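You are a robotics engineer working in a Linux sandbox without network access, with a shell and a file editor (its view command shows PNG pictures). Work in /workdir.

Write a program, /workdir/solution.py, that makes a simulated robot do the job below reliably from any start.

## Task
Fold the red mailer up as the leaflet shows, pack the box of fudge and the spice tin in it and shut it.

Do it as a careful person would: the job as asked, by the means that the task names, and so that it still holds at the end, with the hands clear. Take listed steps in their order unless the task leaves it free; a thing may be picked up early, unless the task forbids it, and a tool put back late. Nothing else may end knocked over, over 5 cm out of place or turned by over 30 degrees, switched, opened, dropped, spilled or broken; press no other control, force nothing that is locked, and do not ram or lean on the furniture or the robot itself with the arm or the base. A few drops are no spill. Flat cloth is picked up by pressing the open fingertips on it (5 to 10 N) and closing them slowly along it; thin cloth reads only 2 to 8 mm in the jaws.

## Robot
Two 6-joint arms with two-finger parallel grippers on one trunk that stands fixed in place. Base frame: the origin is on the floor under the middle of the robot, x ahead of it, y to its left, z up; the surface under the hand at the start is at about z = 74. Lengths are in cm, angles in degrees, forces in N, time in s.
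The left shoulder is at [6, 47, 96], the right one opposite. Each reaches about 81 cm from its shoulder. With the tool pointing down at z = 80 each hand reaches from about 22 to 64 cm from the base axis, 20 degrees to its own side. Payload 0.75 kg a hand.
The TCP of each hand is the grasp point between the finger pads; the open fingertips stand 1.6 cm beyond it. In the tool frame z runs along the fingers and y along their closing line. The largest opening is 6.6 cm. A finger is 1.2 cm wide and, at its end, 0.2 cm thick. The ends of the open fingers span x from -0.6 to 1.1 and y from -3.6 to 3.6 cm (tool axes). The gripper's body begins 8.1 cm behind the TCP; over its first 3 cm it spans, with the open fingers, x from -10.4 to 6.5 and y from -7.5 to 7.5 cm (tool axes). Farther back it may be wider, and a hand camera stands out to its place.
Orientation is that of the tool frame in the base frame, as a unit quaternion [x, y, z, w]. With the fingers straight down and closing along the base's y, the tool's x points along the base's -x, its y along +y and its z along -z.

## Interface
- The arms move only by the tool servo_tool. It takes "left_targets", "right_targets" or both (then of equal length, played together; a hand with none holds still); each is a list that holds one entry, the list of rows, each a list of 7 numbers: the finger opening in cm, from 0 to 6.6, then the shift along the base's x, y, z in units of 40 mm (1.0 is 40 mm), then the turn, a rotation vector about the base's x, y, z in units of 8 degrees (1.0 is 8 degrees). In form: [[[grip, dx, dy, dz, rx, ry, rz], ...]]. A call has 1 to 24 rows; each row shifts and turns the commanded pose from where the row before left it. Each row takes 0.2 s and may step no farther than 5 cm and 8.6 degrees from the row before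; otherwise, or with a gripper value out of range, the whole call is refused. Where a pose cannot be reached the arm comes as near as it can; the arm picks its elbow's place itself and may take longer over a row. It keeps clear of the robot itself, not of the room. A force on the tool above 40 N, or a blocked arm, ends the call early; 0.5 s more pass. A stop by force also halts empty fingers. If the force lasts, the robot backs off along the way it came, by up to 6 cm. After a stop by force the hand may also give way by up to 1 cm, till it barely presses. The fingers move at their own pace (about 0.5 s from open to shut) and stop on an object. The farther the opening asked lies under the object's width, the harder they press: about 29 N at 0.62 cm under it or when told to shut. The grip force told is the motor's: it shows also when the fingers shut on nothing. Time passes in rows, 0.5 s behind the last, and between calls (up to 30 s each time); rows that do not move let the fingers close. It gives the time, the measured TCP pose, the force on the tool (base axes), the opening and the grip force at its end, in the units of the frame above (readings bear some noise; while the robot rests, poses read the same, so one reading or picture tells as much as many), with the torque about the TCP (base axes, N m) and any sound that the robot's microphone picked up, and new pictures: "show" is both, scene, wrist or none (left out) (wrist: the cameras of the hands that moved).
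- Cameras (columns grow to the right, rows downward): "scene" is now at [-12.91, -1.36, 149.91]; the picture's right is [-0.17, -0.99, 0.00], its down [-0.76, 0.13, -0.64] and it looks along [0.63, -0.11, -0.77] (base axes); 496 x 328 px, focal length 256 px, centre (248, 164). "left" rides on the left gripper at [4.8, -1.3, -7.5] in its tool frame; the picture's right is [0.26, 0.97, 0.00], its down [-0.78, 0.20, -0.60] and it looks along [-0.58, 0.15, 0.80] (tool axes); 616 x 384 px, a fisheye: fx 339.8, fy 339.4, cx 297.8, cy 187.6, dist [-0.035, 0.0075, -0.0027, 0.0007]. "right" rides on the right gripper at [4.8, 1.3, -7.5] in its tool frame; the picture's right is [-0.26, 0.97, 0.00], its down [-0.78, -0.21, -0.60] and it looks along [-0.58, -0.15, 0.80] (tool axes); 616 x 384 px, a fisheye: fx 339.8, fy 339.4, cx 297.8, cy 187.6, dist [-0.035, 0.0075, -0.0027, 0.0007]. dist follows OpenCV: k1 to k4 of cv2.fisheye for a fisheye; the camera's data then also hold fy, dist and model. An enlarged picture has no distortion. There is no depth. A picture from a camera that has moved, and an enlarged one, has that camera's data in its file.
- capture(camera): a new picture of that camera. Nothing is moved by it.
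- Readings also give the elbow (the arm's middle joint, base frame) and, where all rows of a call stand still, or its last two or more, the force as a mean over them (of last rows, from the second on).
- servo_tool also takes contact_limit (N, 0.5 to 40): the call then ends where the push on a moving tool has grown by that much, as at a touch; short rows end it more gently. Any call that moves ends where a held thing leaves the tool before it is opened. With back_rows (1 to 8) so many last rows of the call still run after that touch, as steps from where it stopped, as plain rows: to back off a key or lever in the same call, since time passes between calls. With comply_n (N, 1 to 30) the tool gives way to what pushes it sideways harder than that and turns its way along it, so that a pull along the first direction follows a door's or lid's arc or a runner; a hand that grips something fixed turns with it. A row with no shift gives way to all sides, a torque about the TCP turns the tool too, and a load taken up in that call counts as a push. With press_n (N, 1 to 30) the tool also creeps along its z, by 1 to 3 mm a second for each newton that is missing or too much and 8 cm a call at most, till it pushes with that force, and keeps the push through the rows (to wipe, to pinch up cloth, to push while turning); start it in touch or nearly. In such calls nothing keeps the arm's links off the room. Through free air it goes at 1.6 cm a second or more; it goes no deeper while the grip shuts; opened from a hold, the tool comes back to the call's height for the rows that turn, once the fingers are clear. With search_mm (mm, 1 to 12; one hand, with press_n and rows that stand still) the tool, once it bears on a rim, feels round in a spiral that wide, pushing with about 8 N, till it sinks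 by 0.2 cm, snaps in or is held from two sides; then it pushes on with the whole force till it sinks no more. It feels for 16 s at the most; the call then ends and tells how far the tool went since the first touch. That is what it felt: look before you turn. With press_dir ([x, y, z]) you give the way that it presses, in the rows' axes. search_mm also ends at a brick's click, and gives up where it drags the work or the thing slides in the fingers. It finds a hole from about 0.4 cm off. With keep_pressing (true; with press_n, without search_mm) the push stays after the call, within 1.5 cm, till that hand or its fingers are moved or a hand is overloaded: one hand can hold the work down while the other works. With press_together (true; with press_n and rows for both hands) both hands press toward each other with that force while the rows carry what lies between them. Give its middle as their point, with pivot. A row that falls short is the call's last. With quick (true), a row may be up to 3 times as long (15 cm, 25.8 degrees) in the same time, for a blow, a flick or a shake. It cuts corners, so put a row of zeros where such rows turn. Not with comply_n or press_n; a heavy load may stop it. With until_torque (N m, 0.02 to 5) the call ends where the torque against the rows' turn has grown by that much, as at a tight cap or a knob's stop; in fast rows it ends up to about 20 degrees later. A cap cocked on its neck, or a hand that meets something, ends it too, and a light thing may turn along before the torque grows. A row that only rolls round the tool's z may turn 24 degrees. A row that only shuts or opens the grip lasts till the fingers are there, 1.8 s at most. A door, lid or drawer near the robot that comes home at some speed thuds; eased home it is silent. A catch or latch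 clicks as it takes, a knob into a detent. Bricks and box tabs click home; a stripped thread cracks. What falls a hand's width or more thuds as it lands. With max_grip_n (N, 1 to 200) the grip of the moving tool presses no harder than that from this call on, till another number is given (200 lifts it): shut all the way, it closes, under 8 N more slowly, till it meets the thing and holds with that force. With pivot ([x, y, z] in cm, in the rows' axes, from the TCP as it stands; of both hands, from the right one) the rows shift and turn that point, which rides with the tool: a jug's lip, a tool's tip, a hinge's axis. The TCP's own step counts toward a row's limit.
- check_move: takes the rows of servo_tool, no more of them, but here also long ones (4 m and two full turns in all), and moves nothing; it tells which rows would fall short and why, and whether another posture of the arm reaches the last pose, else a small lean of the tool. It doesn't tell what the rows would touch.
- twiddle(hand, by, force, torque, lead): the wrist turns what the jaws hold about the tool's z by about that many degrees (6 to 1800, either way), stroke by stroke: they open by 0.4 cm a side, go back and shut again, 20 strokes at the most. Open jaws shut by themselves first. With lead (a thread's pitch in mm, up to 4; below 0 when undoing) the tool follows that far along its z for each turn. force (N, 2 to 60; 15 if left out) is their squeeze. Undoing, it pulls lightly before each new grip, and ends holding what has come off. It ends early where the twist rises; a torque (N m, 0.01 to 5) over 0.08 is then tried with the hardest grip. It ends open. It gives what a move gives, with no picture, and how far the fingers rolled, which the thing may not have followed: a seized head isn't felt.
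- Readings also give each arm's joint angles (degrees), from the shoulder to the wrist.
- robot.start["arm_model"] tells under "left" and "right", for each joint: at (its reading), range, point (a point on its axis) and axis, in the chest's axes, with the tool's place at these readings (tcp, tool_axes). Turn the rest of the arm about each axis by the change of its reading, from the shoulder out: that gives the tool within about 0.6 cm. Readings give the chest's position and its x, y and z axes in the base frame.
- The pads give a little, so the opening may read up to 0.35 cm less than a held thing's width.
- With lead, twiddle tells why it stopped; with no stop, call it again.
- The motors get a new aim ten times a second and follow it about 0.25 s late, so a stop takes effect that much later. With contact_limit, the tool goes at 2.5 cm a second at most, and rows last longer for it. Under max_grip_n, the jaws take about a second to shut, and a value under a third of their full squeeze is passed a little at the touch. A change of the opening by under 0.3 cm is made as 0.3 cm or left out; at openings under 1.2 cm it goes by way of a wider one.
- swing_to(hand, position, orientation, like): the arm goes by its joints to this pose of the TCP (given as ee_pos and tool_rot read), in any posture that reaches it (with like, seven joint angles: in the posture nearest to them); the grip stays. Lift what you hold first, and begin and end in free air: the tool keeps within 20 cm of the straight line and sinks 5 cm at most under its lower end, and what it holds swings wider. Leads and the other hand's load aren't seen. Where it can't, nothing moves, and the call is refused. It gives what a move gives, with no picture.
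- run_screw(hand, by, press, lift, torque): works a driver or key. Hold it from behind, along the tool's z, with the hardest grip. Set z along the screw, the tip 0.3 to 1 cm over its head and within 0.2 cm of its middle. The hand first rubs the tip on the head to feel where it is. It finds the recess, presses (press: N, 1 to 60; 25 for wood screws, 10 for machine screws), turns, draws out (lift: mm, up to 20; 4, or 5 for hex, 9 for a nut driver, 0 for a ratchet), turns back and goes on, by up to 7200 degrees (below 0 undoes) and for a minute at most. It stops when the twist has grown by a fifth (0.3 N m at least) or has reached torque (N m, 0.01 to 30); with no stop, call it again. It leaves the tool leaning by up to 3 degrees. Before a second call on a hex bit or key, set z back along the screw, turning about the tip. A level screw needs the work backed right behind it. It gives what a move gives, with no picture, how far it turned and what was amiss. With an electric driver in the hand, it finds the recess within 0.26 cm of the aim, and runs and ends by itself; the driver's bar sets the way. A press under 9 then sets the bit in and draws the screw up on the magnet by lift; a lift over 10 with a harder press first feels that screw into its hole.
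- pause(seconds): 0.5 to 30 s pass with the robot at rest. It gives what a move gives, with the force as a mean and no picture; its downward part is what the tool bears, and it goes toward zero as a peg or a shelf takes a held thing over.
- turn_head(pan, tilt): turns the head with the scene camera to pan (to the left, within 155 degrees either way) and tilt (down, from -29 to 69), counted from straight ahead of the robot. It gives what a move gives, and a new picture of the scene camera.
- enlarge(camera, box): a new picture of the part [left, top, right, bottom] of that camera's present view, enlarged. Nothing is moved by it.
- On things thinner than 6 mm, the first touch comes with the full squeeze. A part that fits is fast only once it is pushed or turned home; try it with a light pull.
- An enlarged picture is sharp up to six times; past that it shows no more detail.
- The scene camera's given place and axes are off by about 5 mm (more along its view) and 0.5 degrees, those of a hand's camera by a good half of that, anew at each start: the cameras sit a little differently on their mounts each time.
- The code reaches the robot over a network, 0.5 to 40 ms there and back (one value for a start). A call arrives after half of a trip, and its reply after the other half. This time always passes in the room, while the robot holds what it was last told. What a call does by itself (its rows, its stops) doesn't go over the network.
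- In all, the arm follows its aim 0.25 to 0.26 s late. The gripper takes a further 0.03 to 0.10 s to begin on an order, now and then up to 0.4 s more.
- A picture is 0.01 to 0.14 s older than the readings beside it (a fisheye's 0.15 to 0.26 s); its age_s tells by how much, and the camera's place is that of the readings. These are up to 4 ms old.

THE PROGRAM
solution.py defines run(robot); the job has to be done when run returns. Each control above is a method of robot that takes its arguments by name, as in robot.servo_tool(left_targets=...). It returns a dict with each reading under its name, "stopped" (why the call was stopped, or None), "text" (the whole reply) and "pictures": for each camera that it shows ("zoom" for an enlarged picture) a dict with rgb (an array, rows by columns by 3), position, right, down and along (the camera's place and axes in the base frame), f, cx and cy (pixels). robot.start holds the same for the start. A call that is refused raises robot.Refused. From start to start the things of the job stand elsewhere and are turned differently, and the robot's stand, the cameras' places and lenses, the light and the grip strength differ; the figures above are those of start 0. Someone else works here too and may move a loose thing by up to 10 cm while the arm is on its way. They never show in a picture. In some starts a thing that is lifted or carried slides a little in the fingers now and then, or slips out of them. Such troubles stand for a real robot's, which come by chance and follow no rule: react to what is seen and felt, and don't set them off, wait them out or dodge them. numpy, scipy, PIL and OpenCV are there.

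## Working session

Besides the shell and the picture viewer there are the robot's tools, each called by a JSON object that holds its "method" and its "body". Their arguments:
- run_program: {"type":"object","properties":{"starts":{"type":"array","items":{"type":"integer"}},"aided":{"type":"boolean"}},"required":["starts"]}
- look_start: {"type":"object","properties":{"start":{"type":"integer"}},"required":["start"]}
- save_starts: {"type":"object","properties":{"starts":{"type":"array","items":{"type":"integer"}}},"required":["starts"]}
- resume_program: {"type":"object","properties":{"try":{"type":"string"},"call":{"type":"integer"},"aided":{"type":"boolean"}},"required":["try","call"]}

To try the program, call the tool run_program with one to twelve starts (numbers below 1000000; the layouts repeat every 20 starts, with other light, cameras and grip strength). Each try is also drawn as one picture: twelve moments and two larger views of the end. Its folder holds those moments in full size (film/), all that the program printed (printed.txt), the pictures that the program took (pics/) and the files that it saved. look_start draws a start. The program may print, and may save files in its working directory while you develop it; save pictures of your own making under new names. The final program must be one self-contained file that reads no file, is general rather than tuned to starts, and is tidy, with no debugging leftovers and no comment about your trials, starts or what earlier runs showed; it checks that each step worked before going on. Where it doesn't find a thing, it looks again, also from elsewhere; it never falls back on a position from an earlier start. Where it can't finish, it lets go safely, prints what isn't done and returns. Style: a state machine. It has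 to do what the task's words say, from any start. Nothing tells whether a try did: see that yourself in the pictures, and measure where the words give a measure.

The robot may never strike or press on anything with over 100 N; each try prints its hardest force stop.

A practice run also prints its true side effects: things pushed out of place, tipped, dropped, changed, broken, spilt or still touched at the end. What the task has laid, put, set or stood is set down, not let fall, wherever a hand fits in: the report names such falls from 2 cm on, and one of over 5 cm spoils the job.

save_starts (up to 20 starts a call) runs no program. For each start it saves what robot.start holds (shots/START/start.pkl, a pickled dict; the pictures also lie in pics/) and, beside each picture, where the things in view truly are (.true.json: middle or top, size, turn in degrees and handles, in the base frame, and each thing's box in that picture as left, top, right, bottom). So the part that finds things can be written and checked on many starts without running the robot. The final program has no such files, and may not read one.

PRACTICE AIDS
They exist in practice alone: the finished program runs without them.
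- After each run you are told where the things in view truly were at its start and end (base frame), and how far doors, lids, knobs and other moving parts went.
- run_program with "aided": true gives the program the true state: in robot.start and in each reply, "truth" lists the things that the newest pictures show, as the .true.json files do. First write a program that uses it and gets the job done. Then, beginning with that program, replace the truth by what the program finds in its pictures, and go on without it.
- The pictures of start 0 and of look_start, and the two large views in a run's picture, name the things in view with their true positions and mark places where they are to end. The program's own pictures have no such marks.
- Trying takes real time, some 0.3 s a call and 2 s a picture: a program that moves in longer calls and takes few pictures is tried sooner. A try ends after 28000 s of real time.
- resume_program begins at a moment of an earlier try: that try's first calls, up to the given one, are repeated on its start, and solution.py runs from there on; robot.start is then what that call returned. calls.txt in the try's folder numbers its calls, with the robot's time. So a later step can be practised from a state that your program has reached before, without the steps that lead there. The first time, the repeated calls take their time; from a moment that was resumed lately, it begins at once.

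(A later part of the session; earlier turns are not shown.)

```bash
cd /workdir; cat src/h_moves.py
```

```text
# --------------------------------------------------------------------------
# Moves on the mailer
# --------------------------------------------------------------------------
HAND_OF = {"L": "left", "R": "right"}
OTHER = {"left": "right", "right": "left", "L": "R", "R": "L"}
WORK_PLACE = (36.8, 5.5, -90.0)
HOLD = 21
EAR_WALL = 85.0

Fold = namedtuple("Fold", "name hinge out length camera lean opening force")


def toward_shoulder(hand, point):
    return unit((SHOULDER[hand] - point) * [1, 1, 0])


class Moves:
    """What the hands can do to the mailer."""

    def __init__(self, rig):
        self.rig = rig
        self.eyes = Eyes(rig)
        self.mailer = None

    def look(self, *hands, slack=0.8, loose=None):
        self.mailer = self.eyes.follow_mailer(self.mailer, hands, slack, loose)
        return self.mailer

    def rest_pose(self, hand):
        s = -MIRROR[hand]
        return np.array([31.0, 5.0 + 27.0 * s, 95.0]), hand_frame([0, 0, 0], [1, 0, 0], [0, -s, 0]), self.rig[hand].grip

    def rise(self, *hands, height=84.0):
        """Straight up until the fingertips are at a height."""
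        low = [hand for hand in hands if self.rig[hand].tips[2] < height - 0.5]
        if low:
            self.rig.follow({hand: through([self.rig[hand].pose, moved(self.rig[hand].pose, UP * (height - self.rig[hand].tips[2]))], 2.5)
                             for hand in low}, free=True)

    def room(self, pose, other):
        """How far a hand keeps from the other hand, the robot's platform and the mailer."""
        return min(hands_gap(pose, other), platform_gap(pose), self.mailer.clearance([pose]))

    def route(self, hand, goal, other=None):
        """A way through free air, straight by the joints or round by some roomy poses."""
        arm, other = self.rig[hand], other or self.rig[OTHER[hand]].pose
        start = arm.target
        need = min(1.5, self.room(start, other) - 0.3, self.room(goal, other) - 0.3)
        floor = min((p + R @ TIP)[2] for p, R, _ in (start, goal)) - 1.5
        aside = np.array([-1.0, -7.0 * MIRROR[hand], 3.0])
        rest = self.rest_pose(hand)
        for stops in ([], [moved(start, 4 * UP)], [moved(goal, 4 * UP)], [moved(start, aside)], [moved(goal, aside)],
                      [moved(start, aside), moved(goal, aside)], [moved(start, 2 * aside), moved(goal, 2 * aside)],
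                      [moved(start, aside), rest, moved(goal, aside)], [moved(start, 8 * UP), rest, moved(goal, 8 * UP)]):
            if arm.can_reach(stops):
                poses = [start, *stops, goal]
                way = [pose for a, b in zip(poses, poses[1:]) for pose in arm.joint_way(b, a)]
                if all(self.room(pose, other) > need and (pose[0] + pose[1] @ TIP)[2] > floor for pose in way):
                    return way
        raise Trouble(f"found no free way for the {hand} hand")

    def travel(self, goals):
        """Move hands through free air, together where their ways keep apart."""
        if len(goals) == 2:
            try:
                ways = {hand: self.route(hand, goals[hand], goals[OTHER[hand]]) for hand in HANDS}
                if min(hands_gap(*[way[min(k, len(way) - 1)] for way in ways.values()]) for k in range(max(map(len, ways.values())))) > 2:
                    self.rig.follow(ways, free=True)
                    return
            except Trouble:
                pass
        for hand in sorted(goals, key=lambda hand: -hands_gap(goals[hand], self.rig[OTHER[hand]].pose)):
            self.rig.follow({hand: self.route(hand, goals[hand])}, free=True)

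    def withdraw(self, *hands):
        self.rise(*hands)
        self.travel({hand: self.rest_pose(hand) for hand in hands})

    def come_down(self, poses, above=0.7, height=83.0):
        """Bring hands from above to a little over some poses."""
        self.travel({hand: moved(pose, UP * max(above + 1, height - (pose[0] + pose[1] @ TIP)[2])) for hand, pose in poses.items()})
        self.rig.follow({hand: through([self.rig[hand].target, moved(pose, UP * (above + 1))], 2.5) for hand, pose in poses.items()}, free=True)
        self.rig.follow({hand: through([self.rig[hand].target, moved(pose, UP * above)], 0.6) for hand, pose in poses.items()}, free=True)

    def bear_down(self, hand, force, keep=False):
        direction = unit(-UP + 0.3 * toward_shoulder(hand, self.rig[hand].tips))
        self.rig.press(hand, 4, direction)
        self.rig.press(hand, force, direction, **({"keep_pressing": True} if keep else {}))

    def frame(self, lean, closing, camera):
        """Tool axes from level vectors in the mailer's axes."""
        return hand_frame(*(self.mailer.axes @ [*vector, 0.0] for vector in (lean, closing, camera)))

    def hold_base(self, hand, spot, R):
        """Pin the base to the table with shut fingers."""
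        self.come_down({hand: tips_at(self.mailer.at(*spot, CARD), R)}, above=0.5)
        self.bear_down(hand, HOLD, keep=True)

    def slide_blank(self, goal):
        """Slide the flat blank toward a place with a fingertip of each hand on it."""
        m = self.mailer
        turn = wrap(goal.yaw - m.yaw)
        count = int(np.ceil(max(np.hypot(goal.x - m.x, goal.y - m.y) / 0.8, abs(turn) / 2.0, 1)))
        places = [Mailer(m.x + (goal.x - m.x) * f, m.y + (goal.y - m.y) * f, m.yaw + turn * f) for f in np.linspace(0, 1, count + 1)]
        spots = [(0, 0), (0, 17), (0, 25)] + [(s * u, v) for s in (-1, 1) for u, v in ((12, 0), (19, 0), (5, 0), (10.5, 17.5))]

        def way(hand, spot, lean):
            out = []
            for place in places:
                point = place.at(*spot, CARD)
                back = toward_shoulder(hand, point)
                out.append(tips_at(point, hand_frame(lean * back, np.cross(UP, back), back)))
            return out

        options = {hand: [] for hand in HANDS}
        for hand in HANDS:
            for spot in spots:
                for lean in (0, 15, 30):
                    poses = way(hand, spot, lean)
                    if self.rig[hand].can_reach(poses[::4] + [poses[-1], moved(poses[0], 8 * UP), moved(poses[-1], 8 * UP)], 5):
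                        options[hand].append((spot, lean, poses))
                        break
        pairs = [(min(np.hypot(*np.subtract(a[0], b[0])), 32) - 0.1 * (a[1] + b[1]), a[2], b[2])
                 for a in options["left"] for b in options["right"]
                 if min(hands_gap(a[2][k], b[2][k]) for k in (0, count // 2, count)) > 2.5 and a[2][0][0][1] > b[2][0][0][1]]
        if not pairs:
            raise Trouble("found no way to slide the blank")
        ways = dict(zip(HANDS, max(pairs, key=lambda pair: pair[0])[1:]))
        self.come_down({hand: ways[hand][0] for hand in HANDS}, above=0.5)
        for hand in HANDS:
            self.bear_down(hand, 9)
        depth = {hand: self.rig[hand].tips[2] - TABLE - CARD for hand in HANDS}
        ways = {hand: [moved(pose, UP * depth[hand]) for pose in ways[hand][1:]] for hand in HANDS}
        for _ in range(4):
            self.rig.follow(ways, settle=1, press_n=9, press_dir=[0.0, 0.0, -1.0])
            self.note("sliding")
            if max(np.linalg.norm((ways[hand][-1][0] - self.rig[hand].pose[0])[:2]) for hand in HANDS) < 0.3:
                break
            ways = {hand: through([self.rig[hand].pose, ways[hand][-1]], 0.5) for hand in HANDS}
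        self.rise(*HANDS)

    def finger_at(self, fold, angle, gap=0.0, depth=0.0):
        """The pose whose outer finger bears on a panel that stands at an angle.

        The fingertip reaches past the panel's edge by depth; gap keeps the pad away from the panel.
        """
        m = self.mailer
        out, R = m.axes @ [*fold.out, 0.0], self.frame(fold.lean, fold.out, fold.camera)
        along, face = out * cosd(angle) + UP * sind(angle), out * sind(angle) - UP * cosd(angle)
        point = m.at(*fold.hinge, CARD / 2) + fold.length * along + CARD / 2 * face
        if angle < 90 - np.dot(fold.lean, fold.out):
            point = point + depth * R[:, 2] + gap * out
        else:
            point = point - depth * along + gap * face
        return tips_at(point, R, fold.opening, out)

    def edge_angle(self, fold):
        """How steeply the line from a crease to the free edge beyond it rises."""
        R, t = self.mailer.panel_poses()[fold.name]
        edge = R @ [*(np.array(fold.hinge) + fold.length * np.array(fold.out)), 0.0] + t - self.mailer.at(*fold.hinge, CARD / 2)
        return np.degrees(np.arctan2(edge[2], edge @ self.mailer.axes @ [*fold.out, 0.0]))

    def lift_edge(self, hand, fold, last, force):
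        """Press a pad against a panel's edge and rise with it to an angle; says whether the edge came along."""
        arm, first = self.rig[hand], max(0.0, self.edge_angle(fold))
        inward, clear = -self.mailer.axes @ [*fold.out, 0.0], fold.length * sind(first)
        contact = self.finger_at(fold, first, 0.0, min(1.2, clear - 0.3))
        self.rig.line(hand, moved(contact, 0.5 * UP - 0.7 * inward), moved(contact, 0.1 * UP - 0.4 * inward), step=0.5, free=True)
        if clear < 0.9:
            self.rig.press(hand, 3.0, -UP, rows=9)
        level = arm.pose[0][2]

        def drawn_in(height):
            return fold.length * cosd(first) - np.sqrt(fold.length**2 - min(clear + height, 0.95 * fold.length) ** 2)

        self.rig.nudge(hand, ((contact[0] - arm.pose[0]) @ inward + force / 8) * inward)
        for _ in range(24):
            risen, felt = arm.pose[0][2] - level, -arm.force @ inward
            print(f"      risen {risen:.2f} ahead {(arm.pose[0] - contact[0]) @ inward - drawn_in(risen):.2f} F {f1(arm.force,0)}")
            if (arm.pose[0] - contact[0]) @ inward > drawn_in(risen) + 1.5 + min(1.2, clear):
                break
            if clear + risen > fold.length * sind(last) - 0.2:
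                self.note("lifted")
                return True
            step = (0.5 if risen < 1.5 else 0.8) * (felt > 0.8 * force - 1)
            follow = drawn_in(risen + step) - drawn_in(risen)
            self.rig.nudge(hand, step * UP + (follow + np.clip((force - felt) / 12, -0.3, 0.5)) * inward)
        self.note("slipped")
        return False

    def let_edge_go(self, hand, fold):
        out = self.mailer.axes @ [*fold.out, 0.0]
        arm = self.rig[hand]
        self.rig.line(hand, moved(arm.pose, ((self.finger_at(fold, 0, 1.6)[0] - arm.pose[0]) @ out) * out), step=0.8, free=True)
        self.note("let go")

    def pry(self, hand, fold):
        """Bend a flat panel up just enough for a pad to get below its edge."""
        for _ in range(5):
            if fold.length * sind(self.edge_angle(fold)) > 0.9:
                return
            if self.rig[hand].tips[2] > TABLE + 6:
                self.come_down({hand: self.finger_at(fold, 0.0, 0.8)}, above=1.5)
            self.look(hand)
            self.lift_edge(hand, fold, 40, fold.force)
            self.let_edge_go(hand, fold)
        raise Trouble(f"could not lift the {fold.name}")

    def get_under(self, hand, fold, angle=48):
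        """Raise a pried panel on a pad."""
        for _ in range(3):
            self.rig.line(hand, moved(self.finger_at(fold, self.edge_angle(fold), 1.0), 0.5 * UP), step=1.5, free=True)
            self.look(hand)
            if self.lift_edge(hand, fold, angle, 4.5):
                return
            self.let_edge_go(hand, fold)
        raise Trouble(f"could not get under the {fold.name}")

    def lead(self, hand, fold, angle):
        """Push a raised panel on over its crease."""
        depth = min(1.3, fold.length * sind(55) - (self.rig[hand].pose[0] - self.finger_at(fold, 0)[0])[2])
        self.rig.follow({hand: [self.finger_at(fold, a, 0.0, np.interp(a, [55, 80], [max(0.6, depth), 1.3]))
                                for a in (*range(57, int(angle) - 3, 6), angle)]}, settle=2)
        self.note("led")

    def crease(self, hand, fold, angle, seconds):
        """Fold a flat panel well over, hold it there so that the crease sets, and let it come back."""
        self.pry(hand, fold)
        self.get_under(hand, fold)
        self.lead(hand, fold, angle)
        self.rig.call("pause", seconds=seconds)
        self.note("held")
        rest = 0.6 * (angle - 13)
        self.rig.follow({hand: [self.finger_at(fold, a, gap, 1.3) for a, gap in
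                                [(a, 0.0) for a in np.arange(angle - 10, rest, -14)] + [(rest, 0.6), (rest, 1.2)]]}, free=True)
        self.rise(hand, height=TABLE + max(10.0, fold.length + 2))

    def side_point(self, side, outer, top, inner, reach, gap=0.0):
        """A point on the outside of a side's inner wall, `reach` from its crease."""
        total = outer + top + inner
        links = ((6.5, outer), (0.69, outer + top), (reach, total), (CARD / 2 + gap, total - 90))
        out, height = sum(length * np.array([cosd(angle), sind(angle)]) for length, angle in links)
        return self.mailer.at(SIDES[side] * (8.83 + out), -0.5, CARD / 2 + height)

    def side_push(self, side, outer, top, inner, depth, gap=0.0, opening=4.6):
        """The pose whose outer finger bears on a side's edge, or on its face once that is steep enough."""
        s, total = SIDES[side], outer + top + inner
        lean = np.interp(outer, [0, 60], [9, 16])
        R = self.frame((s * lean, np.interp(outer, [0, 50], [-3, -9])), (1, 0), (0, 1))
        out = s * self.mailer.axes[:, 0]
        if total < 90 - lean:
            point = self.side_point(side, outer, top, inner, 6.26) + depth * R[:, 2] + gap * out
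        else:
            point = self.side_point(side, outer, top, inner, 6.26 - depth, gap)
        return tips_at(point, R, opening, out)

    def raise_side(self, side):
        """Bend a side up against the ears and fold the strip at its top over, so that both creases set."""
        s, hand = SIDES[side], HAND_OF[side]
        fold = Fold("inner " + side, (s * 15.33, -0.5), (s, 0), 6.95, (0, 1), (9 * s, -3), 4.6, 10)
        self.pry(hand, fold)
        self.get_under(hand, fold, 40)
        self.rig.follow({hand: [self.side_push(side, a, 10, np.interp(a, [30, 70], [38, 33]), np.interp(a, [3, 45], [1.0, 2.0]))
                                for a in np.arange(3, 60, 3)]})
        self.rig.follow({hand: [self.side_push(side, a, np.interp(a, [60, 90], [10, 7]), np.interp(a, [60, 90], [33, 22]),
                                               np.interp(a, [60, 88], [2.2, 5.1]), 0.0, np.interp(a, [60, 80], [4.6, OPEN]))
                                for a in np.arange(60, 91, 2)]})
        self.note("raised")
        for tops in (np.arange(12, 45, 6), np.arange(48, 75, 6), np.arange(78, 103, 6)):
            self.rig.follow({hand: [self.side_push(side, 92, top, 34, 5.1, -0.15, OPEN) for top in tops]})
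            self.note("top")
        self.rig.call("pause", seconds=5)
        self.note("held", [hand])
        self.rig.follow({hand: [self.side_push(side, *angles, 5.1, gap, OPEN) for *angles, gap in
                                ((88, 88, 24, 0), (82, 76, 20, 0), (76, 66, 18, 0), (70, 58, 16, 0), (62, 52, 15, 0), (54, 50, 14, 0), (48, 48, 13, 0.8))]}, free=True)
        self.rise(hand, height=90.0)
        self.note("side raised")

    def ear_sweep(self, side, camera, lean):
        """Poses that sweep a front ear round with one finger and end pinching it to the standing wall."""
        m, s = self.mailer, SIDES[side]
        _, V, _ = m.axes.T
        up, inward = UP * sind(EAR_WALL) - V * cosd(EAR_WALL), V * sind(EAR_WALL) + UP * cosd(EAR_WALL)
        R = from_rotvec((90 - EAR_WALL) * m.axes[:, 0]) @ self.frame((s * lean, 0), (0, 1), (s * camera, 0))
        return [tips_at(m.at(s * (8.48 + out), -5.4, CARD / 2) + 3.0 * up + ahead * inward, R, opening, V)
                for out, ahead, opening in ((4.0, -2.8, 1.5), (4.0, -0.8, 2.0), (3.9, 0.8, 3.6), (3.2, 2.2, 5.0), (1.8, 3.3, 5.0), (0.2, 3.6, 5.0),
                                            (-1.4, 3.1, 5.0), (-2.4, 2.2, 3.6), (-2.9, 1.2, 2.0), (-2.9, 0.3, SHUT))]

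    def plan_front_ears(self):
        """A posture for each hand in which both reach their sweeps and keep apart."""
        options = {}
        for side, hand in HAND_OF.items():
            postures = [(-1, lean) for lean in (15, 8, 22, 0, 30)] + [(1, lean) for lean in (22, 30, 15, 36)]
            options[side] = [posture for posture in postures for sweep in [self.ear_sweep(side, *posture)]
                             if self.rig[hand].can_reach(sweep + [moved(sweep[0], 7 * UP), moved(sweep[-1], 7 * UP)], 4)]
        for _, left, right in sorted((i + k, a, b) for i, a in enumerate(options["L"]) for k, b in enumerate(options["R"])):
            a, b = self.ear_sweep("L", *left), self.ear_sweep("R", *right)
            if min(hands_gap(moved(x, height * UP), y) for own, other in ((a, b), (b, a)) for x, y in [(own[-2], other[-1])] for height in (0, 3, 7)) > 1.0:
                return {"L": left, "R": right}
        raise Trouble("found no way to fold the front ears")

    def pinch_front_wall(self, side, posture):
        """Take hold of the standing front wall and keep it nearly upright."""
        hand, V = HAND_OF[side], self.mailer.axes[:, 1]
        hold = moved(self.ear_sweep(side, *posture)[-1], -0.3 * V)
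        self.come_down({hand: moved(hold, -1.0 * V, 5.0)}, above=0.0)
        self.rig.line(hand, moved(hold, 0, 1.5), hold, step=0.5, settle=4)

    def fold_front_ear(self, side, posture):
        hand, sweep = HAND_OF[side], self.ear_sweep(side, *posture)
        self.come_down({hand: sweep[0]}, above=0.0)
        for part in (sweep[:4], sweep[3:7], sweep[6:9]):
            self.rig.follow({hand: through(part, 0.8)})
            self.note("sweep")
        self.rig.line(hand, sweep[-1], step=0.5, settle=4)
        self.note("pinched")

    def carry(self, hands, goal):
        """Slide the mailer to a place with the hands that hold it."""
        m, turn = self.mailer, wrap(goal.yaw - self.mailer.yaw)
        count = int(np.ceil(max(np.hypot(goal.x - m.x, goal.y - m.y) / 0.6, abs(turn) / 2.0, 1)))
        places = [m.changed(f * np.array([goal.x - m.x, goal.y - m.y, turn])) for f in np.arange(1, count + 1) / count]
        self.rig.follow({hand: [(place.at(0, 0) + place.axes @ m.axes.T @ (p - m.at(0, 0)), place.axes @ m.axes.T @ R, opening) for place in places]
                         for hand in hands for p, R, opening in [self.rig[hand].target]}, settle=2)
        self.mailer = places[-1]

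    def release_front_wall(self, side, posture):
        hand, sweep = HAND_OF[side], self.ear_sweep(side, *posture)
        self.rig.line(hand, sweep[-2], moved(sweep[-2], 2.0 * self.mailer.axes[:, 1], OPEN), step=0.7, free=True)
        self.rise(hand)

    def back_ear_pinch(self, side, spot, lean, opening=SHUT):
        """The pose with a spot of a back ear between the fingertips; spot counts up the wall and away from it."""
        angle = self.mailer.angles["back"]
        along, height = rot_z(angle)[:2, :2] @ spot
        point = self.mailer.at(SIDES[side] * 8.48, 5.4 + along, CARD / 2 + height)
        return tips_at(point, self.frame((0, lean), (1, 0), (0, -SIDES[side])), opening)

    def pinch_back_ears(self, pinches):
        """pinches: for each side, the spot and the hand's lean."""
        poses = {HAND_OF[side]: self.back_ear_pinch(side, *pinch) for side, pinch in pinches.items()}
        self.come_down({hand: moved(pose, -0.6 * MIRROR[hand] * self.mailer.axes[:, 0], 3.2) for hand, pose in poses.items()}, above=0.0, height=84.0)
        self.rig.follow({hand: through([self.rig[hand].target, pose], 0.2) for hand, pose in poses.items()}, settle=3)
        self.note("ears pinched")

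    def turn_back_wall(self, hands, goal, within, limit):
        """Turn the back wall up by pinched ears until it is seen at an angle; the table keeps the base from turning along."""
        m, turned = self.mailer, 0.0
        poses, hinge = {hand: self.rig[hand].target for hand in hands}, m.at(0, 5.4, CARD / 2)
        for _ in range(4):
            lack = goal - self.mailer.angles["back"]
            if abs(lack) < within:
                return
            step = min(lack, limit - turned)
            turns = [from_rotvec(a * m.axes[:, 0]) for a in turned + np.linspace(0, step, 2 + int(abs(step) / 3))[1:]]
            self.rig.follow({hand: [(hinge + turn @ (p - hinge), turn @ R, SHUT) for turn in turns] for hand, (p, R, _) in poses.items()}, settle=1)
            turned += step
            self.mailer.angles["back"] = goal - 2
            self.note("back wall")
            self.look(loose={"back": 12})
        raise Trouble("could not raise the back wall")

    def raise_back_wall(self):
        """Both hands turn the back wall part of the way; the left one ends the turn while the right one holds the base."""
        self.pinch_back_ears({"L": ((1.8, 3.2), 15), "R": ((1.8, 3.2), 5)})
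        self.turn_back_wall(HANDS, 37, 8, 38)
        self.let_go("left", height=84.0)
        self.pinch_back_ears({"L": ((3.2, 3.1), 30)})
        self.let_go("right", height=84.0)
        self.come_down({"right": self.astride("R", CARD, 3.0, 0.4)}, above=0.5)
        self.rig.press("right", 5)
        self.rig.press("right", 18, keep_pressing=True)
        self.note("astride")
        self.turn_back_wall(["left"], 89, 1.3, 64)

    def let_go(self, hand, opening=2.4, height=88.0):
        self.rig.follow({hand: [moved(self.rig[hand].target, 0, opening)]}, settle=3)
        self.rise(hand, height=height)

    def astride(self, side, height, opening, inward=0.0):
        """The pose with a finger on each side of the line where a side's ears stand."""
        return tips_at(self.mailer.at(SIDES[side] * (8.48 - inward), 1.5, height), self.frame((0, -18), (1, 0), (0, 1)), opening)

    def clamp_ears(self, side):
        """Pinch the ears of one side with the fingertips pressed on the base: that holds the mailer and its back wall."""
        hand = HAND_OF[side]
        self.rig.line(hand, moved(self.rig[hand].pose, 1.2 * UP), self.astride(side, 1.2, 1.2), self.astride(side, 0.8, 1.2), step=0.4, free=True)
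        self.note("straddling")
        self.clamp(hand)

    def clamp(self, hand):
        self.rig.press(hand, 6, -UP)
        self.rig[hand].grip = SHUT
        self.rig.press(hand, 18, -UP, rows=10, keep_pressing=True, max_grip_n=200)

    def roll_side(self, side):
        """Push a creased side upright, roll its inner wall over the ears and pinch it home."""
        s, hand = SIDES[side], HAND_OF[side]
        out = s * self.mailer.axes[:, 0]

        def at(outer, top, inner, reach, lean, opening=None, gap=0.0):
            point = self.side_point(side, outer, top, inner, reach, gap)
            opening = opening or (self.mailer.at(s * 9.1, 0) - point) @ out / cosd(lean)
            return tips_at(point, self.frame((s * lean, -9), (1, 0), (0, 1)), opening, -out)

        def low(opening, lean=2):
            return tips_at(self.mailer.at(s * 9.05, -0.5, 0.75), self.frame((s * lean, -9), (1, 0), (0, 1)), opening, out)

        self.come_down({hand: at(50, 50, 15, 3.0, 18, OPEN, 2.5)}, above=0.0, height=88.0)
        self.rig.line(hand, *[at(*angles, 3.0, 18, OPEN, 0.3) for angles in ((50, 50, 15), (65, 54, 18), (78, 58, 21), (91, 62, 23))], step=0.5)
        self.rig.line(hand, at(91, 70, 25, 3.0, 18), at(91, 86, 32, 3.3, 16), step=0.4)
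        self.note("closed in")
        self.rig.line(hand, at(91, 93, 41, 4.0, 12), at(91, 95, 50, 5.2, 6), low(4.2), step=0.4)
        self.note("down")
        for opening in (2.6, 1.8, 1.2):
            self.rig.line(hand, low(opening), step=0.1)
            self.note("closing")
        self.rig.follow({hand: [moved(low(1.0, 1), 0, SHUT)]}, settle=5, max_grip_n=200)
        self.note("rolled")
        self.rig.follow({hand: [moved(low(1.0, 0), 0, SHUT)]}, settle=10, max_grip_n=4)
        self.note("eased")
        self.rig.follow({hand: [moved(self.rig[hand].target, 0, 2.5)]}, settle=4, max_grip_n=200)
        self.note("opened", [hand])
```

```bash
cd /workdir; cat src/d_sight.py dev/aid.py dev/aid2.py dev/e10.py dev/watchdog.py dev/build.sh dev/log.sh dev/fk.sh dev/off.py dev/fake.py
```

```text
# --------------------------------------------------------------------------
# Finding the blank, the free table and the things to pack
# --------------------------------------------------------------------------
CELL = 0.5
MAP_X, MAP_Y = np.arange(10, 90, CELL), np.arange(-55, 70, CELL)
TABLE_COLOUR = np.array([140.0, 168.0, 152.0])


def is_cream(rgb):
    return (rgb[..., 0] > 0.93 * rgb[..., 1]) & (rgb[..., 0] < 1.35 * rgb[..., 1]) & (rgb[..., 1] > 100)


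def is_blue(rgb):
    return (rgb[..., 2] > 1.22 * rgb[..., 1] + 6) & (rgb[..., 2] > 1.3 * rgb[..., 0])


def chroma(rgb):
    return 100 * np.log((rgb[..., ::2] + 8) / (rgb[..., 1:2] + 8))


def top_view(camera, height=0.0):
    """The picture laid out on a level plane over the table, one pixel a map cell; unseen cells are NaN."""
    points = np.stack(np.meshgrid(MAP_X, MAP_Y, [TABLE + height], indexing="ij"), -1)[:, :, 0]
    ahead = (points - camera["position"]) @ camera["along"] > 1.0
    return np.where(ahead[..., None], sample(camera["image"], project(camera, points)), np.nan)


def stamp(outlines, yaw, radius):
    """Some outlines, turned, as a square of map cells round their origin."""
    half = int(radius / CELL)
    fine = np.zeros((4 * (2 * half + 1),) * 2, np.uint8)
    for outline in outlines:
        cells = (np.array(outline) @ rot_z(yaw)[:2, :2].T / CELL + half + 0.5) * 4 - 0.5
        cv2.fillPoly(fine, [np.round(cells[:, ::-1] * 16).astype(np.int32)], 255, shift=4)
    return cv2.resize(fine, None, fx=0.25, fy=0.25, interpolation=cv2.INTER_AREA).astype("f4") / 255


def grown(cells, by):
    size = 2 * int(round(by / CELL)) + 1
    return cv2.dilate(cells, cv2.getStructuringElement(cv2.MORPH_ELLIPSE, (size, size)))


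def overlap(cells, shape):
    """For each place of a stamp on the map, the sum of the cells below it."""
    return cv2.filter2D(np.nan_to_num(cells).astype("f4"), -1, shape, borderType=cv2.BORDER_CONSTANT)


def best_place(yaws, scores):
    """(score, x, y, yaw) at the peak of the maps scores(yaw)."""
    peaks = [(cv2.minMaxLoc(scores(yaw)), yaw) for yaw in yaws]
    (_, score, _, (column, row)), yaw = max(peaks, key=lambda peak: peak[0][1])
    return score, MAP_X[row], MAP_Y[column], float(yaw)


def find_blank(camera):
    """Where the flat blank lies, or None."""
    view = top_view(camera)
    red, other = is_red(view), is_backdrop(view)

    def scores(yaw):
        shape = stamp([panel[3] for panel in PANELS.values()], yaw, 34)
        return (overlap(red, 2 * shape - grown(shape, 2.5)) - overlap(other, shape)) / shape.sum()

    yaw = best_place(range(-180, 180, 6), scores)[3]
    score, *place = best_place(np.arange(yaw - 4, yaw + 5), scores)
    return Mailer(*place) if score > 0.4 else None


def table_gains(picture, blank):
    """Factors that give the table round the blank its usual colour, or None."""
    points, _, normals = blank.edges(picture["position"], blank.silhouette(picture["position"]))
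    colours = sample(picture["image"], project(picture, np.array([points + gap * normals for gap in (1.5, 3, 5)]))).reshape(-1, 3)
    colours = colours[(colours[:, 1] > colours[:, 0]) & (colours[:, 1] > 70) & (colours[:, 1] < 250)]
    return TABLE_COLOUR / np.median(colours, 0) if len(colours) > 40 else None


Goods = namedtuple("Goods", "name outline width height squeeze colour")
FUDGE = Goods("box of fudge", ((4.9, 2.6), (-4.9, 2.6), (-4.9, -2.6), (4.9, -2.6)), 5.2, 1.9, 7.0, is_cream)
TIN = Goods("spice tin", tuple((2.8 * cosd(a), 2.8 * sind(a)) for a in range(0, 360, 10)), 5.6, 1.9, 12.0, is_blue)


class Item:
    """One of the goods, with its middle at p and its axes R; the fingers close along its y."""

    def __init__(self, goods, p, R):
        self.goods, self.p, self.R = goods, np.asarray(p, float), R

    @classmethod
    def lying(cls, goods, x, y, yaw):
        return cls(goods, [x, y, TABLE + goods.height / 2], rot_z(yaw))

    @property
    def yaw(self):
        return np.degrees(np.arctan2(self.R[1, 0], self.R[0, 0]))

    def changed(self, x):
        """Shifted by x[:3] and turned by x[3:], both in its own axes."""
        return Item(self.goods, self.p + self.R @ x[:3], self.R @ from_rotvec(x[3:]))

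    def silhouette(self, eye):
        """Points, tangents and outward directions along the outline that an eye above sees, in the item's axes."""
        eye, rim = (eye - self.p) @ self.R, []
        for a, b, normal in outline_edges(self.goods.outline):
            facing = normal @ (eye[:2] - a) > 0
            count = max(1, int(np.linalg.norm(b - a) / 0.3))
            rim += [((*(a + (b - a) * f), self.goods.height * (0.5 - facing)), (*(b - a), 0), (*normal, -1.0 * facing))
                    for f in (np.arange(count) + 0.5) / count]
        return np.swapaxes(np.array(rim), 0, 1)


def find_item(camera, goods, near=None):
    """Where one of the goods lies on the table, or None; near is (x, y, radius) to search in."""
    view = top_view(camera, 0.7 * goods.height)
    like, table = goods.colour(view), is_green(view)
    x, y, radius = near or (35, 0, 55)
    region = np.hypot(MAP_X[:, None] - x, MAP_Y - y) < radius

    def scores(yaw):
        shape = stamp([goods.outline], yaw, 9)
        ring = grown(shape, 2.5) - grown(shape, 1.0)
        fill = overlap(like, shape) / shape.sum()
        if goods is TIN:
            fill = np.minimum(fill + overlap(view.min(-1) > 130, stamp([np.array(goods.outline) * 0.7], 0, 9)) / shape.sum(), 4 * fill)
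        around = (0.3 * overlap(table, ring) - overlap(like, ring)) / ring.sum()
        return ((fill - overlap(table, shape) / shape.sum() + around) * region).astype("f4")

    score, *place = best_place(range(0, 180, 8) if goods is FUDGE else [0], scores)
    return Item.lying(goods, *place) if score > 0.55 else None


def fit_item(camera, item, doubt):
    """The item moved so that its outline lies on the edges in a picture, or None."""
    x, like = np.zeros(6), item.goods.colour
    pixels = camera["f"] / np.linalg.norm(item.p - camera["position"])

    def misfit(y):
        seen = item.changed(y)
        return ((project(camera, seen.p + points[found] @ seen.R.T) - edge) * across).sum(1) / max(0.7, 0.15 * reach * pixels)

    for reach in [r for r in (1.6, 1.1, 0.7, 0.4, 0.25, 0.25) if r <= 1.6 * max(doubt[:3])]:
        seen = item.changed(x)
        points, tangents, outward = seen.silhouette(camera["position"])
        found, edge, across = find_edges(camera, seen.p + points @ seen.R.T, tangents @ seen.R.T, outward @ seen.R.T, int(np.clip(reach * pixels, 3, 60)),
                                         like, lambda rgb: ~like(rgb) & ~is_hand(rgb), chroma)
        if len(found) < 0.25 * len(points):
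            return None
        x, _, errors = robust_fit(misfit, x, np.maximum(doubt, 1e-3), (1.5,))
    return item.changed(x) if np.median(np.abs(errors)) < 1.6 else None

# ---- development aids
import os, pickle, json
np.set_printoptions(precision=2, suppress=True, linewidth=220)
NUM=int(os.getcwd().split('start')[-1].split('_')[0]) if 'start' in os.getcwd() else 0
NAMES={'front wall':'front','back wall':'back','lid':'lid','tuck flap':'flap'}
for _w,_s in (('left','L'),('right','R')):
    for _a,_b in (('back ear','back ear'),('front ear','front ear'),('outer wall','outer'),('wall top','top'),('inner wall','inner'),('lid wing','wing')): NAMES[f'{_w} {_a}']=f'{_b} {_s}'
def truth(r): return {NAMES.get(t['name'].replace('red mailer ',''),t['name']):t for t in r.get('truth',[])}
def true_mailer(r):
    T=truth(r); m=T['red mailer']; return Mailer(*m['centre'][:2],m['yaw'],{n:t['now'] for n,t in T.items() if 'now' in t})
SEEN={}
def f1(v,n=1): return '('+' '.join(f'{x:.{n}f}' for x in np.atleast_1d(v))+')'
def report(r,tag=''):
    T=truth(r); o=tag
    if 'red mailer' in T:
        m=T['red mailer']; M=(*m['centre'],m['yaw'],m['tilt'])
        if SEEN.get('M')!=M: o+=f" || M={M}"; SEEN['M']=M
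    for n in sorted(T):
        if 'now' in T[n] and abs(T[n]['now']-SEEN.get(n,0))>0.6: o+=f" | {n} {T[n]['now']}"; SEEN[n]=T[n]['now']
    print(o)
def say(rig,tag='',hands=HANDS):
    o=f"{tag} t={rig.time}"
    for h in hands:
        a=rig[h]; p=a.tips
        if np.linalg.norm(p-SEEN.get(h,0))>0.12 or abs(a.width-SEEN.get(h+'g',0))>0.15:
            o+=f" | {h[0]} {f1(p-[0,0,TABLE],2)} e{f1(a.pose[0]-a.target[0],2)} F{f1(a.force,0)} g{a.width:.2f}"; SEEN[h]=p; SEEN[h+'g']=a.width
    return o

def true_angles(self,r):
    T=truth(r); self.T=T; A={n:t['now'] for n,t in T.items() if 'now' in t}
    self.mailer.angles.update({n:(a if abs(a)>0.3 else 0.0) for n,a in A.items()})
def _note(self,tag,pic=()):
    o=say(self.rig,tag); self.eyes.zoom(self.mailer.at(0,4,3),17); report(self.rig.reply,o); true_angles(self,self.rig.reply)
    for h in pic: self.eyes.hand(h); true_angles(self,self.rig.reply)
_look=Moves.look
def _look2(self,*hands,**k):
    old=self.mailer; m=_look(self,*hands,**k); sh,cnt=self.eyes.last; T=truth(self.rig.reply).get('red mailer',{})
    print(f"   look {hands} -> {m.x:.2f} {m.y:.2f} {m.yaw:.1f} moved {m.x-old.x:.2f} {m.y-old.y:.2f} {m.yaw-old.yaw:.1f} n={cnt}",*[s for s in sh[1:]],{n:round(float(m.angles[n]),1) for n in k.get('loose') or {}},'true',T.get('centre'),T.get('yaw'))
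    return m
Moves.note=_note; Moves.look=_look2
def begin(robot):
    rig=Rig(robot) if robot.start['t']==0 else None; f=f'/workdir/dev/state/{NUM}.pkl'
    if rig:
        J=Moves(rig); J.mailer=J.eyes.calibrate(true_mailer(robot.start)); os.makedirs('/workdir/dev/state',exist_ok=True)
        print('calibrated',[(rig[h].zero,rig[h].base) for h in HANDS],J.mailer.x,J.mailer.y,J.mailer.yaw)
        return rig,J
    S=pickle.load(open(f'/workdir/dev/state/{NUM}_{robot.start["t"]:.1f}.pkl','rb'))
    rig=Rig(robot); rig.reply={**robot.start,'pictures':{'scene':S['head']}}; J=Moves(rig); J.eyes.shift=S['shift']
    for h in HANDS:
        for k,v in S['arms'][h].items(): setattr(rig[h],k,v)
        rig[h].read(robot.start); rig[h].goal=rig[h].q.copy(); rig[h].learn()
    J.mailer=Mailer(*S['mailer']); J.__dict__.update(S.get('extra',{})); CALLS[0]=S['calls']
    return rig,J
CALLS=[0]
def mark(J,tag):
    rig=J.rig; m=J.mailer; rig.call('pause',seconds=0.5); t=rig.reply['t']; print('#### MARK',tag,'t',t,'call',CALLS[0])
    S=dict(head={k:v for k,v in J.eyes.head.items() if k!='image'},shift=J.eyes.shift,mailer=(m.x,m.y,m.yaw,m.angles),calls=CALLS[0],
           arms={h:{k:getattr(rig[h],k) for k in ('zero','base','tool','mount','grip','lag')} for h in HANDS},
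           extra={k:v for k,v in J.__dict__.items() if isinstance(v,(int,float,str,dict,list,tuple,np.ndarray)) and k!='T'})
    for dt in (-0.1,0,0.1): pickle.dump(S,open(f'/workdir/dev/state/{NUM}_{t+dt:.1f}.pkl','wb'))
_call=Rig.call
def _logged(self,tool,**a):
    r=_call(self,tool,**a); CALLS[0]+=1
    odd=[l for l in r.get('text','').split('\n') if l.strip() and not any(l.startswith(k) for k in ('t:','left_','right_','chest','head','left joints','right joints','picture','stops so far')) and 'it has an f, cx' not in l and l.strip()!='taken']
    if odd or globals().get('VERBOSE'):
        hs=[h for h in HANDS if h+'_targets' in a]
        print(f"   [{tool} t={r.get('t')} rows={len(a[hs[0]+'_targets'][0]) if hs else 0}]",*[f"{h[0]} tips={self[h].tips} F={self[h].force} g={self[h].width}" for h in hs],*['\n      >> '+l[:400] for l in odd])
    return r
Rig.call=_logged

WALL=3500; VERBOSE=0
def place(J):
    for k in range(3):
        m=J.mailer
        if np.hypot(m.x-WORK_PLACE[0],m.y-WORK_PLACE[1])<1.0 and abs(wrap(m.yaw-WORK_PLACE[2]))<4: break
        J.slide_blank(Mailer(*WORK_PLACE)); J.withdraw(*HANDS); J.note('slid')
        t=J.T['red mailer']; J.mailer=Mailer(*t['centre'][:2],t['yaw']); J.look(slack=1.2)
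def front(J):
    J.hold_base('right',(4.5,3.3),J.frame((28,0),(0,1),(-1,0))); J.look()
    J.pry('left',Fold('front',(3.5,-5.4),(0,-1),6.5,(1,0),(-8,-9),OPEN,12.5))
    J.crease('left',Fold('front',(-2.8,-5.4),(0,-1),6.5,(1,0),(-10,-7),OPEN,9),149,30); J.note('front',['left']); J.look()
def ear(J,side):
    s=SIDES[side]; hand=HAND_OF[side]
    J.crease(hand,Fold('back ear '+side,(s*8.48,7.2),(s,0),4.97,(0,-1),(13*s,0),3.2,8),171,3); J.note('back ear '+side,[hand]); J.look()
def front_ears(J):
    P=J.plan_front_ears(); print(P)
    J.pinch_front_wall('L',P['L']); J.note('wall held'); J.rise('right'); J.look()
    J.fold_front_ear('R',P['R'])
    J.release_front_wall('L',P['L']); J.look()
    J.fold_front_ear('L',P['L'])
    J.look(); J.carry(HANDS,Mailer(34.5,5.0,-90)); J.note('carried'); J.release_front_wall('R',P['R']); J.note('front ear R'); J.release_front_wall('L',P['L']); J.note('front ear L'); J.look(slack=1.2)
def swap(J,*a):
    J.withdraw(*HANDS); J.hold_base(*a); J.look()
def back(J):
    J.rise(*HANDS); J.look(); J.raise_back_wall()
    J.clamp_ears('R'); J.note('clamped',['right'])
def side(J,side):
    h=HAND_OF[side]
    J.let_go(h); J.note('released')
    J.look(); J.raise_side(side); J.look()
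def side2(J):
    J.rig.line('left',moved(J.rig['left'].target,0,1.6)); J.clamp('left'); J.note('held'); side(J,'R')
STEPS=[('placed',place),('front',front),('front ears',front_ears),
  ('ear R',lambda J:(swap(J,'left',(-4.0,2.0),J.frame((-14,-10),(1,0),(0,1))),ear(J,'R'))),
  ('ear L',lambda J:(swap(J,'right',(2.9,0.7),J.frame((11,-15),(1,0),(0,1))),ear(J,'L'))),('back',back),
  ('side L',lambda J:side(J,'L')),('roll L',lambda J:J.roll_side('L')),('side R',side2),('roll R',lambda J:J.roll_side('R'))]
def run(robot):
    rig,J=begin(robot)
    for k in range(getattr(J,'done',0),len(STEPS)):
        STEPS[k][1](J); J.done=k+1; mark(J,STEPS[k][0])

# ---- development watchdog
import signal, faulthandler, sys, traceback
_run=run
def run(robot):
    real=sys.stdout; sys.stdout=open('log.txt','w',buffering=1)
    limit=globals().get('WALL',900)
    def boom(*a): raise TimeoutError('wall limit')
    try:
        signal.signal(signal.SIGALRM,boom); signal.alarm(limit)
    except ValueError: print('no alarm')
    try: faulthandler.dump_traceback_later(limit+90,exit=True,file=open('hang.txt','w'))
    except Exception as e: print('no faulthandler',e)
    try: _run(robot)
    except BaseException: traceback.print_exc(file=sys.stdout)
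    finally:
        signal.alarm(0); faulthandler.cancel_dump_traceback_later()
        if 'finish' in globals(): finish()
    sys.stdout.close(); sys.stdout=real
#!/bin/bash
cd /workdir; cat src/[a-y]_*.py dev/aid.py dev/aid2.py "$@" dev/watchdog.py > solution.py; python3 -m py_compile solution.py && echo built
#!/bin/bash
# log.sh RUNDIR [from-mark]
f=/workdir/runs/$1/log.txt
if [ -n "$2" ]; then sed -n "/MARK $2/,\$p" $f; else cat $f; fi | grep -v -e '^   look' -e '^  File' -e '^ t=[0-9.]*$' -e '^    [a-zA-Z~^(]' -e '^     *[~^]' | cut -c1-${W:-220}
#!/bin/bash
cd /workdir; python3 dev/fake.py "$@" > /tmp/fk.txt 2>&1; grep -v -e '^      [ga]' /tmp/fk.txt | sed -e 's/calls [0-9]* //' -e 's/([-0-9 ]*) ([-0-9 ]*)//' | cut -c1-200 | grep -e '{' -e Trouble -e Error -e 'gap -\?[01]\.' -e 'plat -\?[01]\.'; tail -1 /tmp/fk.txt | cut -c1-100
# offline helper: Moves on a nominal robot
import glob,pickle,itertools,sys,json
exec(''.join(open(f).read() for f in sorted(glob.glob('/workdir/src/[a-y]_*.py'))))
np.set_printoptions(precision=2,suppress=True,linewidth=200)
class R0: start=pickle.load(open('/workdir/shots/0/start.pkl','rb'))
rig=Rig(R0); J=Moves(rig); J.mailer=Mailer(*WORK_PLACE)
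# kinematic stand-in for the robot, to catch reach and clearance errors offline
import sys
src=open('/workdir/solution.py').read().split('# ---- development watchdog')[0]
exec(src)
class Fake:
    def __init__(s,num):
        s.start=pickle.load(open(f'/workdir/shots/{num}/start.pkl','rb')); s.t=0; s.r={k:v for k,v in s.start.items() if k!='pictures'}; s.n=0; s.trace=[]
        s.pose={h:(np.array(s.r[h+'_ee_pos']),Rotation.from_quat(s.r[h+'_tool_rot']).as_matrix()) for h in HANDS}
        s.mingap=9; s.minplat=9; s.near={}
    def reply(s):
        for h in HANDS: s.r[h+'_ee_pos']=list(s.pose[h][0]); s.r[h+'_tool_rot']=list(Rotation.from_matrix(s.pose[h][1]).as_quat())
        s.n+=1; return {**s.r,'t':round(s.t,1),'stopped':None,'text':''}
    def servo_tool(s,left_targets=None,right_targets=None,**kw):
        T={'left':left_targets,'right':right_targets}; n=len((left_targets or right_targets)[0]); assert n<=24
        for k in range(n):
            for h in HANDS:
                if T[h]:
                    r=np.array(T[h][0][k]); assert np.linalg.norm(r[1:4])*4<5 and np.linalg.norm(r[4:])*8<8.6 and 0<=r[0]<=6.6,r
                    s.pose[h]=(s.pose[h][0]+4*r[1:4],from_rotvec(8*r[4:])@s.pose[h][1]); s.r[h+'_grip_width']=r[0]
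                    if kw.get('press_n') and k==0: s.pose[h]=(s.pose[h][0]+(0.5 if n in (6,9,7,12,10) and not np.any(r[1:]) else 0)*np.array(kw['press_dir']),s.pose[h][1])
            P=[(*s.pose[h],s.r[h+'_grip_width']) for h in HANDS]; s.mingap=min(s.mingap,hands_gap(*P)); s.minplat=min(s.minplat,*map(platform_gap,P))
            if JOB:
                for nm,(R,t) in JOB[0].mailer.panel_poses().items():
                    if R[2,2]<0.9:
                        for h,p in zip(HANDS,P):
                            if not T[h]: continue
                            d=distance_to_hand(GRID[nm]@R.T+t,p)-CARD/2
                            if d<0.6: s.near[h[0]+':'+nm]=round(min(d,s.near.get(h[0]+':'+nm,9)),1)
        s.t+=0.2*n+0.5; return s.reply()
    def pause(s,seconds): s.t+=seconds; return s.reply()
JOB=[]
def grid(o):
    o=np.array(o,'f4'); g=np.stack(np.meshgrid(*[np.linspace(a,b,2+int((b-a)/0.5)) for a,b in zip(o.min(0),o.max(0))]),-1).reshape(-1,2)
    return np.array([[*p,0] for p in g if cv2.pointPolygonTest(o,(float(p[0]),float(p[1])),True)>-0.01])
GRID={n:grid(p[3]) for n,p in PANELS.items()}
STICTION[:]=0
sag=lambda h,q: np.zeros(6)
NUM=int(sys.argv[1]); fake=Fake(NUM)
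def begin(robot):
    rig=Rig(robot); J=Moves(rig); T=json.load(open(f'/workdir/shots/{NUM}/pics/000_scene.true.json')); T=T if isinstance(T,list) else T['things']
    J.mailer=true_mailer({'truth':T}) if len(sys.argv)<3 else Mailer(*WORK_PLACE); J.T=truth({'truth':T}); JOB.append(J); return rig,J
def fnote(self,tag='',*a,**k):
    print(tag,'t',round(fake.t,1),'calls',fake.n,'gap',round(fake.mingap,1),'plat',round(fake.minplat,1),*[f1(self.rig[h].q,0) for h in HANDS],fake.near or ''); fake.near={}; fake.mingap=fake.minplat=9
    if tag=='slid': self.mailer=Mailer(*WORK_PLACE); self.T={'red mailer':{'centre':WORK_PLACE[:2],'yaw':-90}}
    A=self.mailer.angles; L=sys._getframe(1).f_locals
    if tag=='let go': A[L['fold'].name.replace('inner','top')]=15.0
    if tag=='side raised': A['outer '+L['side']]=50.0; A['top '+L['side']]=55.0; A['inner '+L['side']]=13.0
    if tag=='front': A['front']=80.0
    if tag.startswith('back ear'): A[tag]=91.0
    if tag.startswith('front ear '): A[tag]=91.0; A['front']=80.0
    if tag=='wall held': A['front']=85.0
    if tag=='pinched': A['front ear '+L['side']]=172.0
    if tag=='back wall': A['back']=L['goal']
    if tag=='upright': A['outer '+L['side']]=90.0
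    if tag=='down': A['top '+L['side']]=95.0; A['inner '+L['side']]=55.0; A['outer '+L['side']]=90.0
    if tag=='rolled': A['top '+L['side']]=A['inner '+L['side']]=90.0
    A.update(globals().get('FAKE_ANGLES',{}).get(tag,{}))
    return self.mailer
Moves.note=fnote
def flift(self,hand,fold,last,force):
    first=max(0,self.edge_angle(fold))
    self.rig.line(hand,*[self.finger_at(fold,a,0,min(1.2,fold.length*sind(first)-0.3)*(first>0)) for a in np.linspace(first,last,4)]); self.note('lifted'); return True
Moves.lift_edge=flift
Moves.look=lambda self,*a,**k: self.mailer
mark=lambda J,t: None
Rig.call=_call
run(fake)
```

```bash
cd /workdir; grep -n -i -e heard -e click -e thud runs/03[67]*/log.txt | cut -c1-220 | head; W=230 dev/log.sh 037_start58 "side R" | grep -v "^      risen" | tail -30; ls runs/037_start58 runs/037_start58/film | head -40
```

```text
runs/036_start40/log.txt:252:      >> heard: click, click
runs/037_start58/log.txt:48:      >> heard: click, click
#### MARK side R t 547.1 call 427
closed in t=558.0 | l (32.92 10.95 0.80) e(0.44 -1.25 -0.10) F(-2 4 18) g0.83 | r (33.10 -4.12 4.86) e(0.02 -0.01 0.22) F(-1 -4 3) g4.27 || M=(33.0, 2.3, 74.4, -90.0, 1) | inner R 29.5 | outer R 90.5 | top R 81.3
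down t=561.0 | r (33.30 -4.17 1.15) e(0.33 -0.18 0.32) F(-3 -7 5) g4.03 || M=(33.0, 2.3, 74.1, -90.0, 0) | back 90.1 | inner R 48.4 | top R 98.9
   [servo_tool t=563.9 rows=9] r tips=[33.3  -4.93 74.93] F=[ 1.5  0.7 -0.9] g=2.59 
      >> stopped in row 9 (right hand): the held thing left the tool; the commanded pose is now the measured one
closing t=564.8 | r (33.28 -4.89 1.04) e(0.31 -0.10 0.24) F(-0 -7 1) g2.62 || M=(33.1, 2.3, 74.2, -90.0, 1) | back ear R 90.7 | front ear R 90.4 | inner L 94.7 | inner R 66.5 | outer R 89.2 | top L 85.8 | top R 95.2
closing t=566.9 | r (33.33 -5.07 1.41) e(0.36 0.10 0.63) F(1 2 0) g2.11 || M=(33.1, 2.3, 74.4, -89.0, 2) | back ear R 89.4 | front ear R 89.7 | inner L 93.9 | inner R 81.2 | top L 86.6 | top R 85.2
closing t=568.2 | r (33.41 -5.28 1.46) e(0.42 0.19 0.69) F(2 -2 0) g1.63 | inner R 95.7 | top R 75.5
rolled t=570.2 | r (33.45 -5.60 1.37) e(0.46 -0.02 0.61) F(-2 -5 1) g0.86 || M=(33.1, 2.4, 74.4, -89.0, 2) | inner R 109.8 | outer R 90.0 | top R 70.3
eased t=573.1 || M=(33.1, 2.3, 74.4, -89.0, 2) | inner R 108.8 | top R 71.4
opened t=575.1 | r (33.23 -5.43 1.44) e(0.24 0.14 0.69) F(-2 -2 1) g2.45 || M=(33.1, 2.3, 74.5, -89.0, 2) | inner L 93.1 | top L 87.3 | top R 69.4
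#### MARK roll R t 576.1 call 450
runs/037_start58:
calls.txt
film
film.png
hang.txt
log.txt
pics
printed.txt
solution.py

runs/037_start58/film:
00_0s.png
01_24s.png
02_53s.png
03_77s.png
04_101s.png
05_155s.png
06_194s.png
07_249s.png
08_308s.png
09_386s.png
10_479s.png
11_576s.png
```

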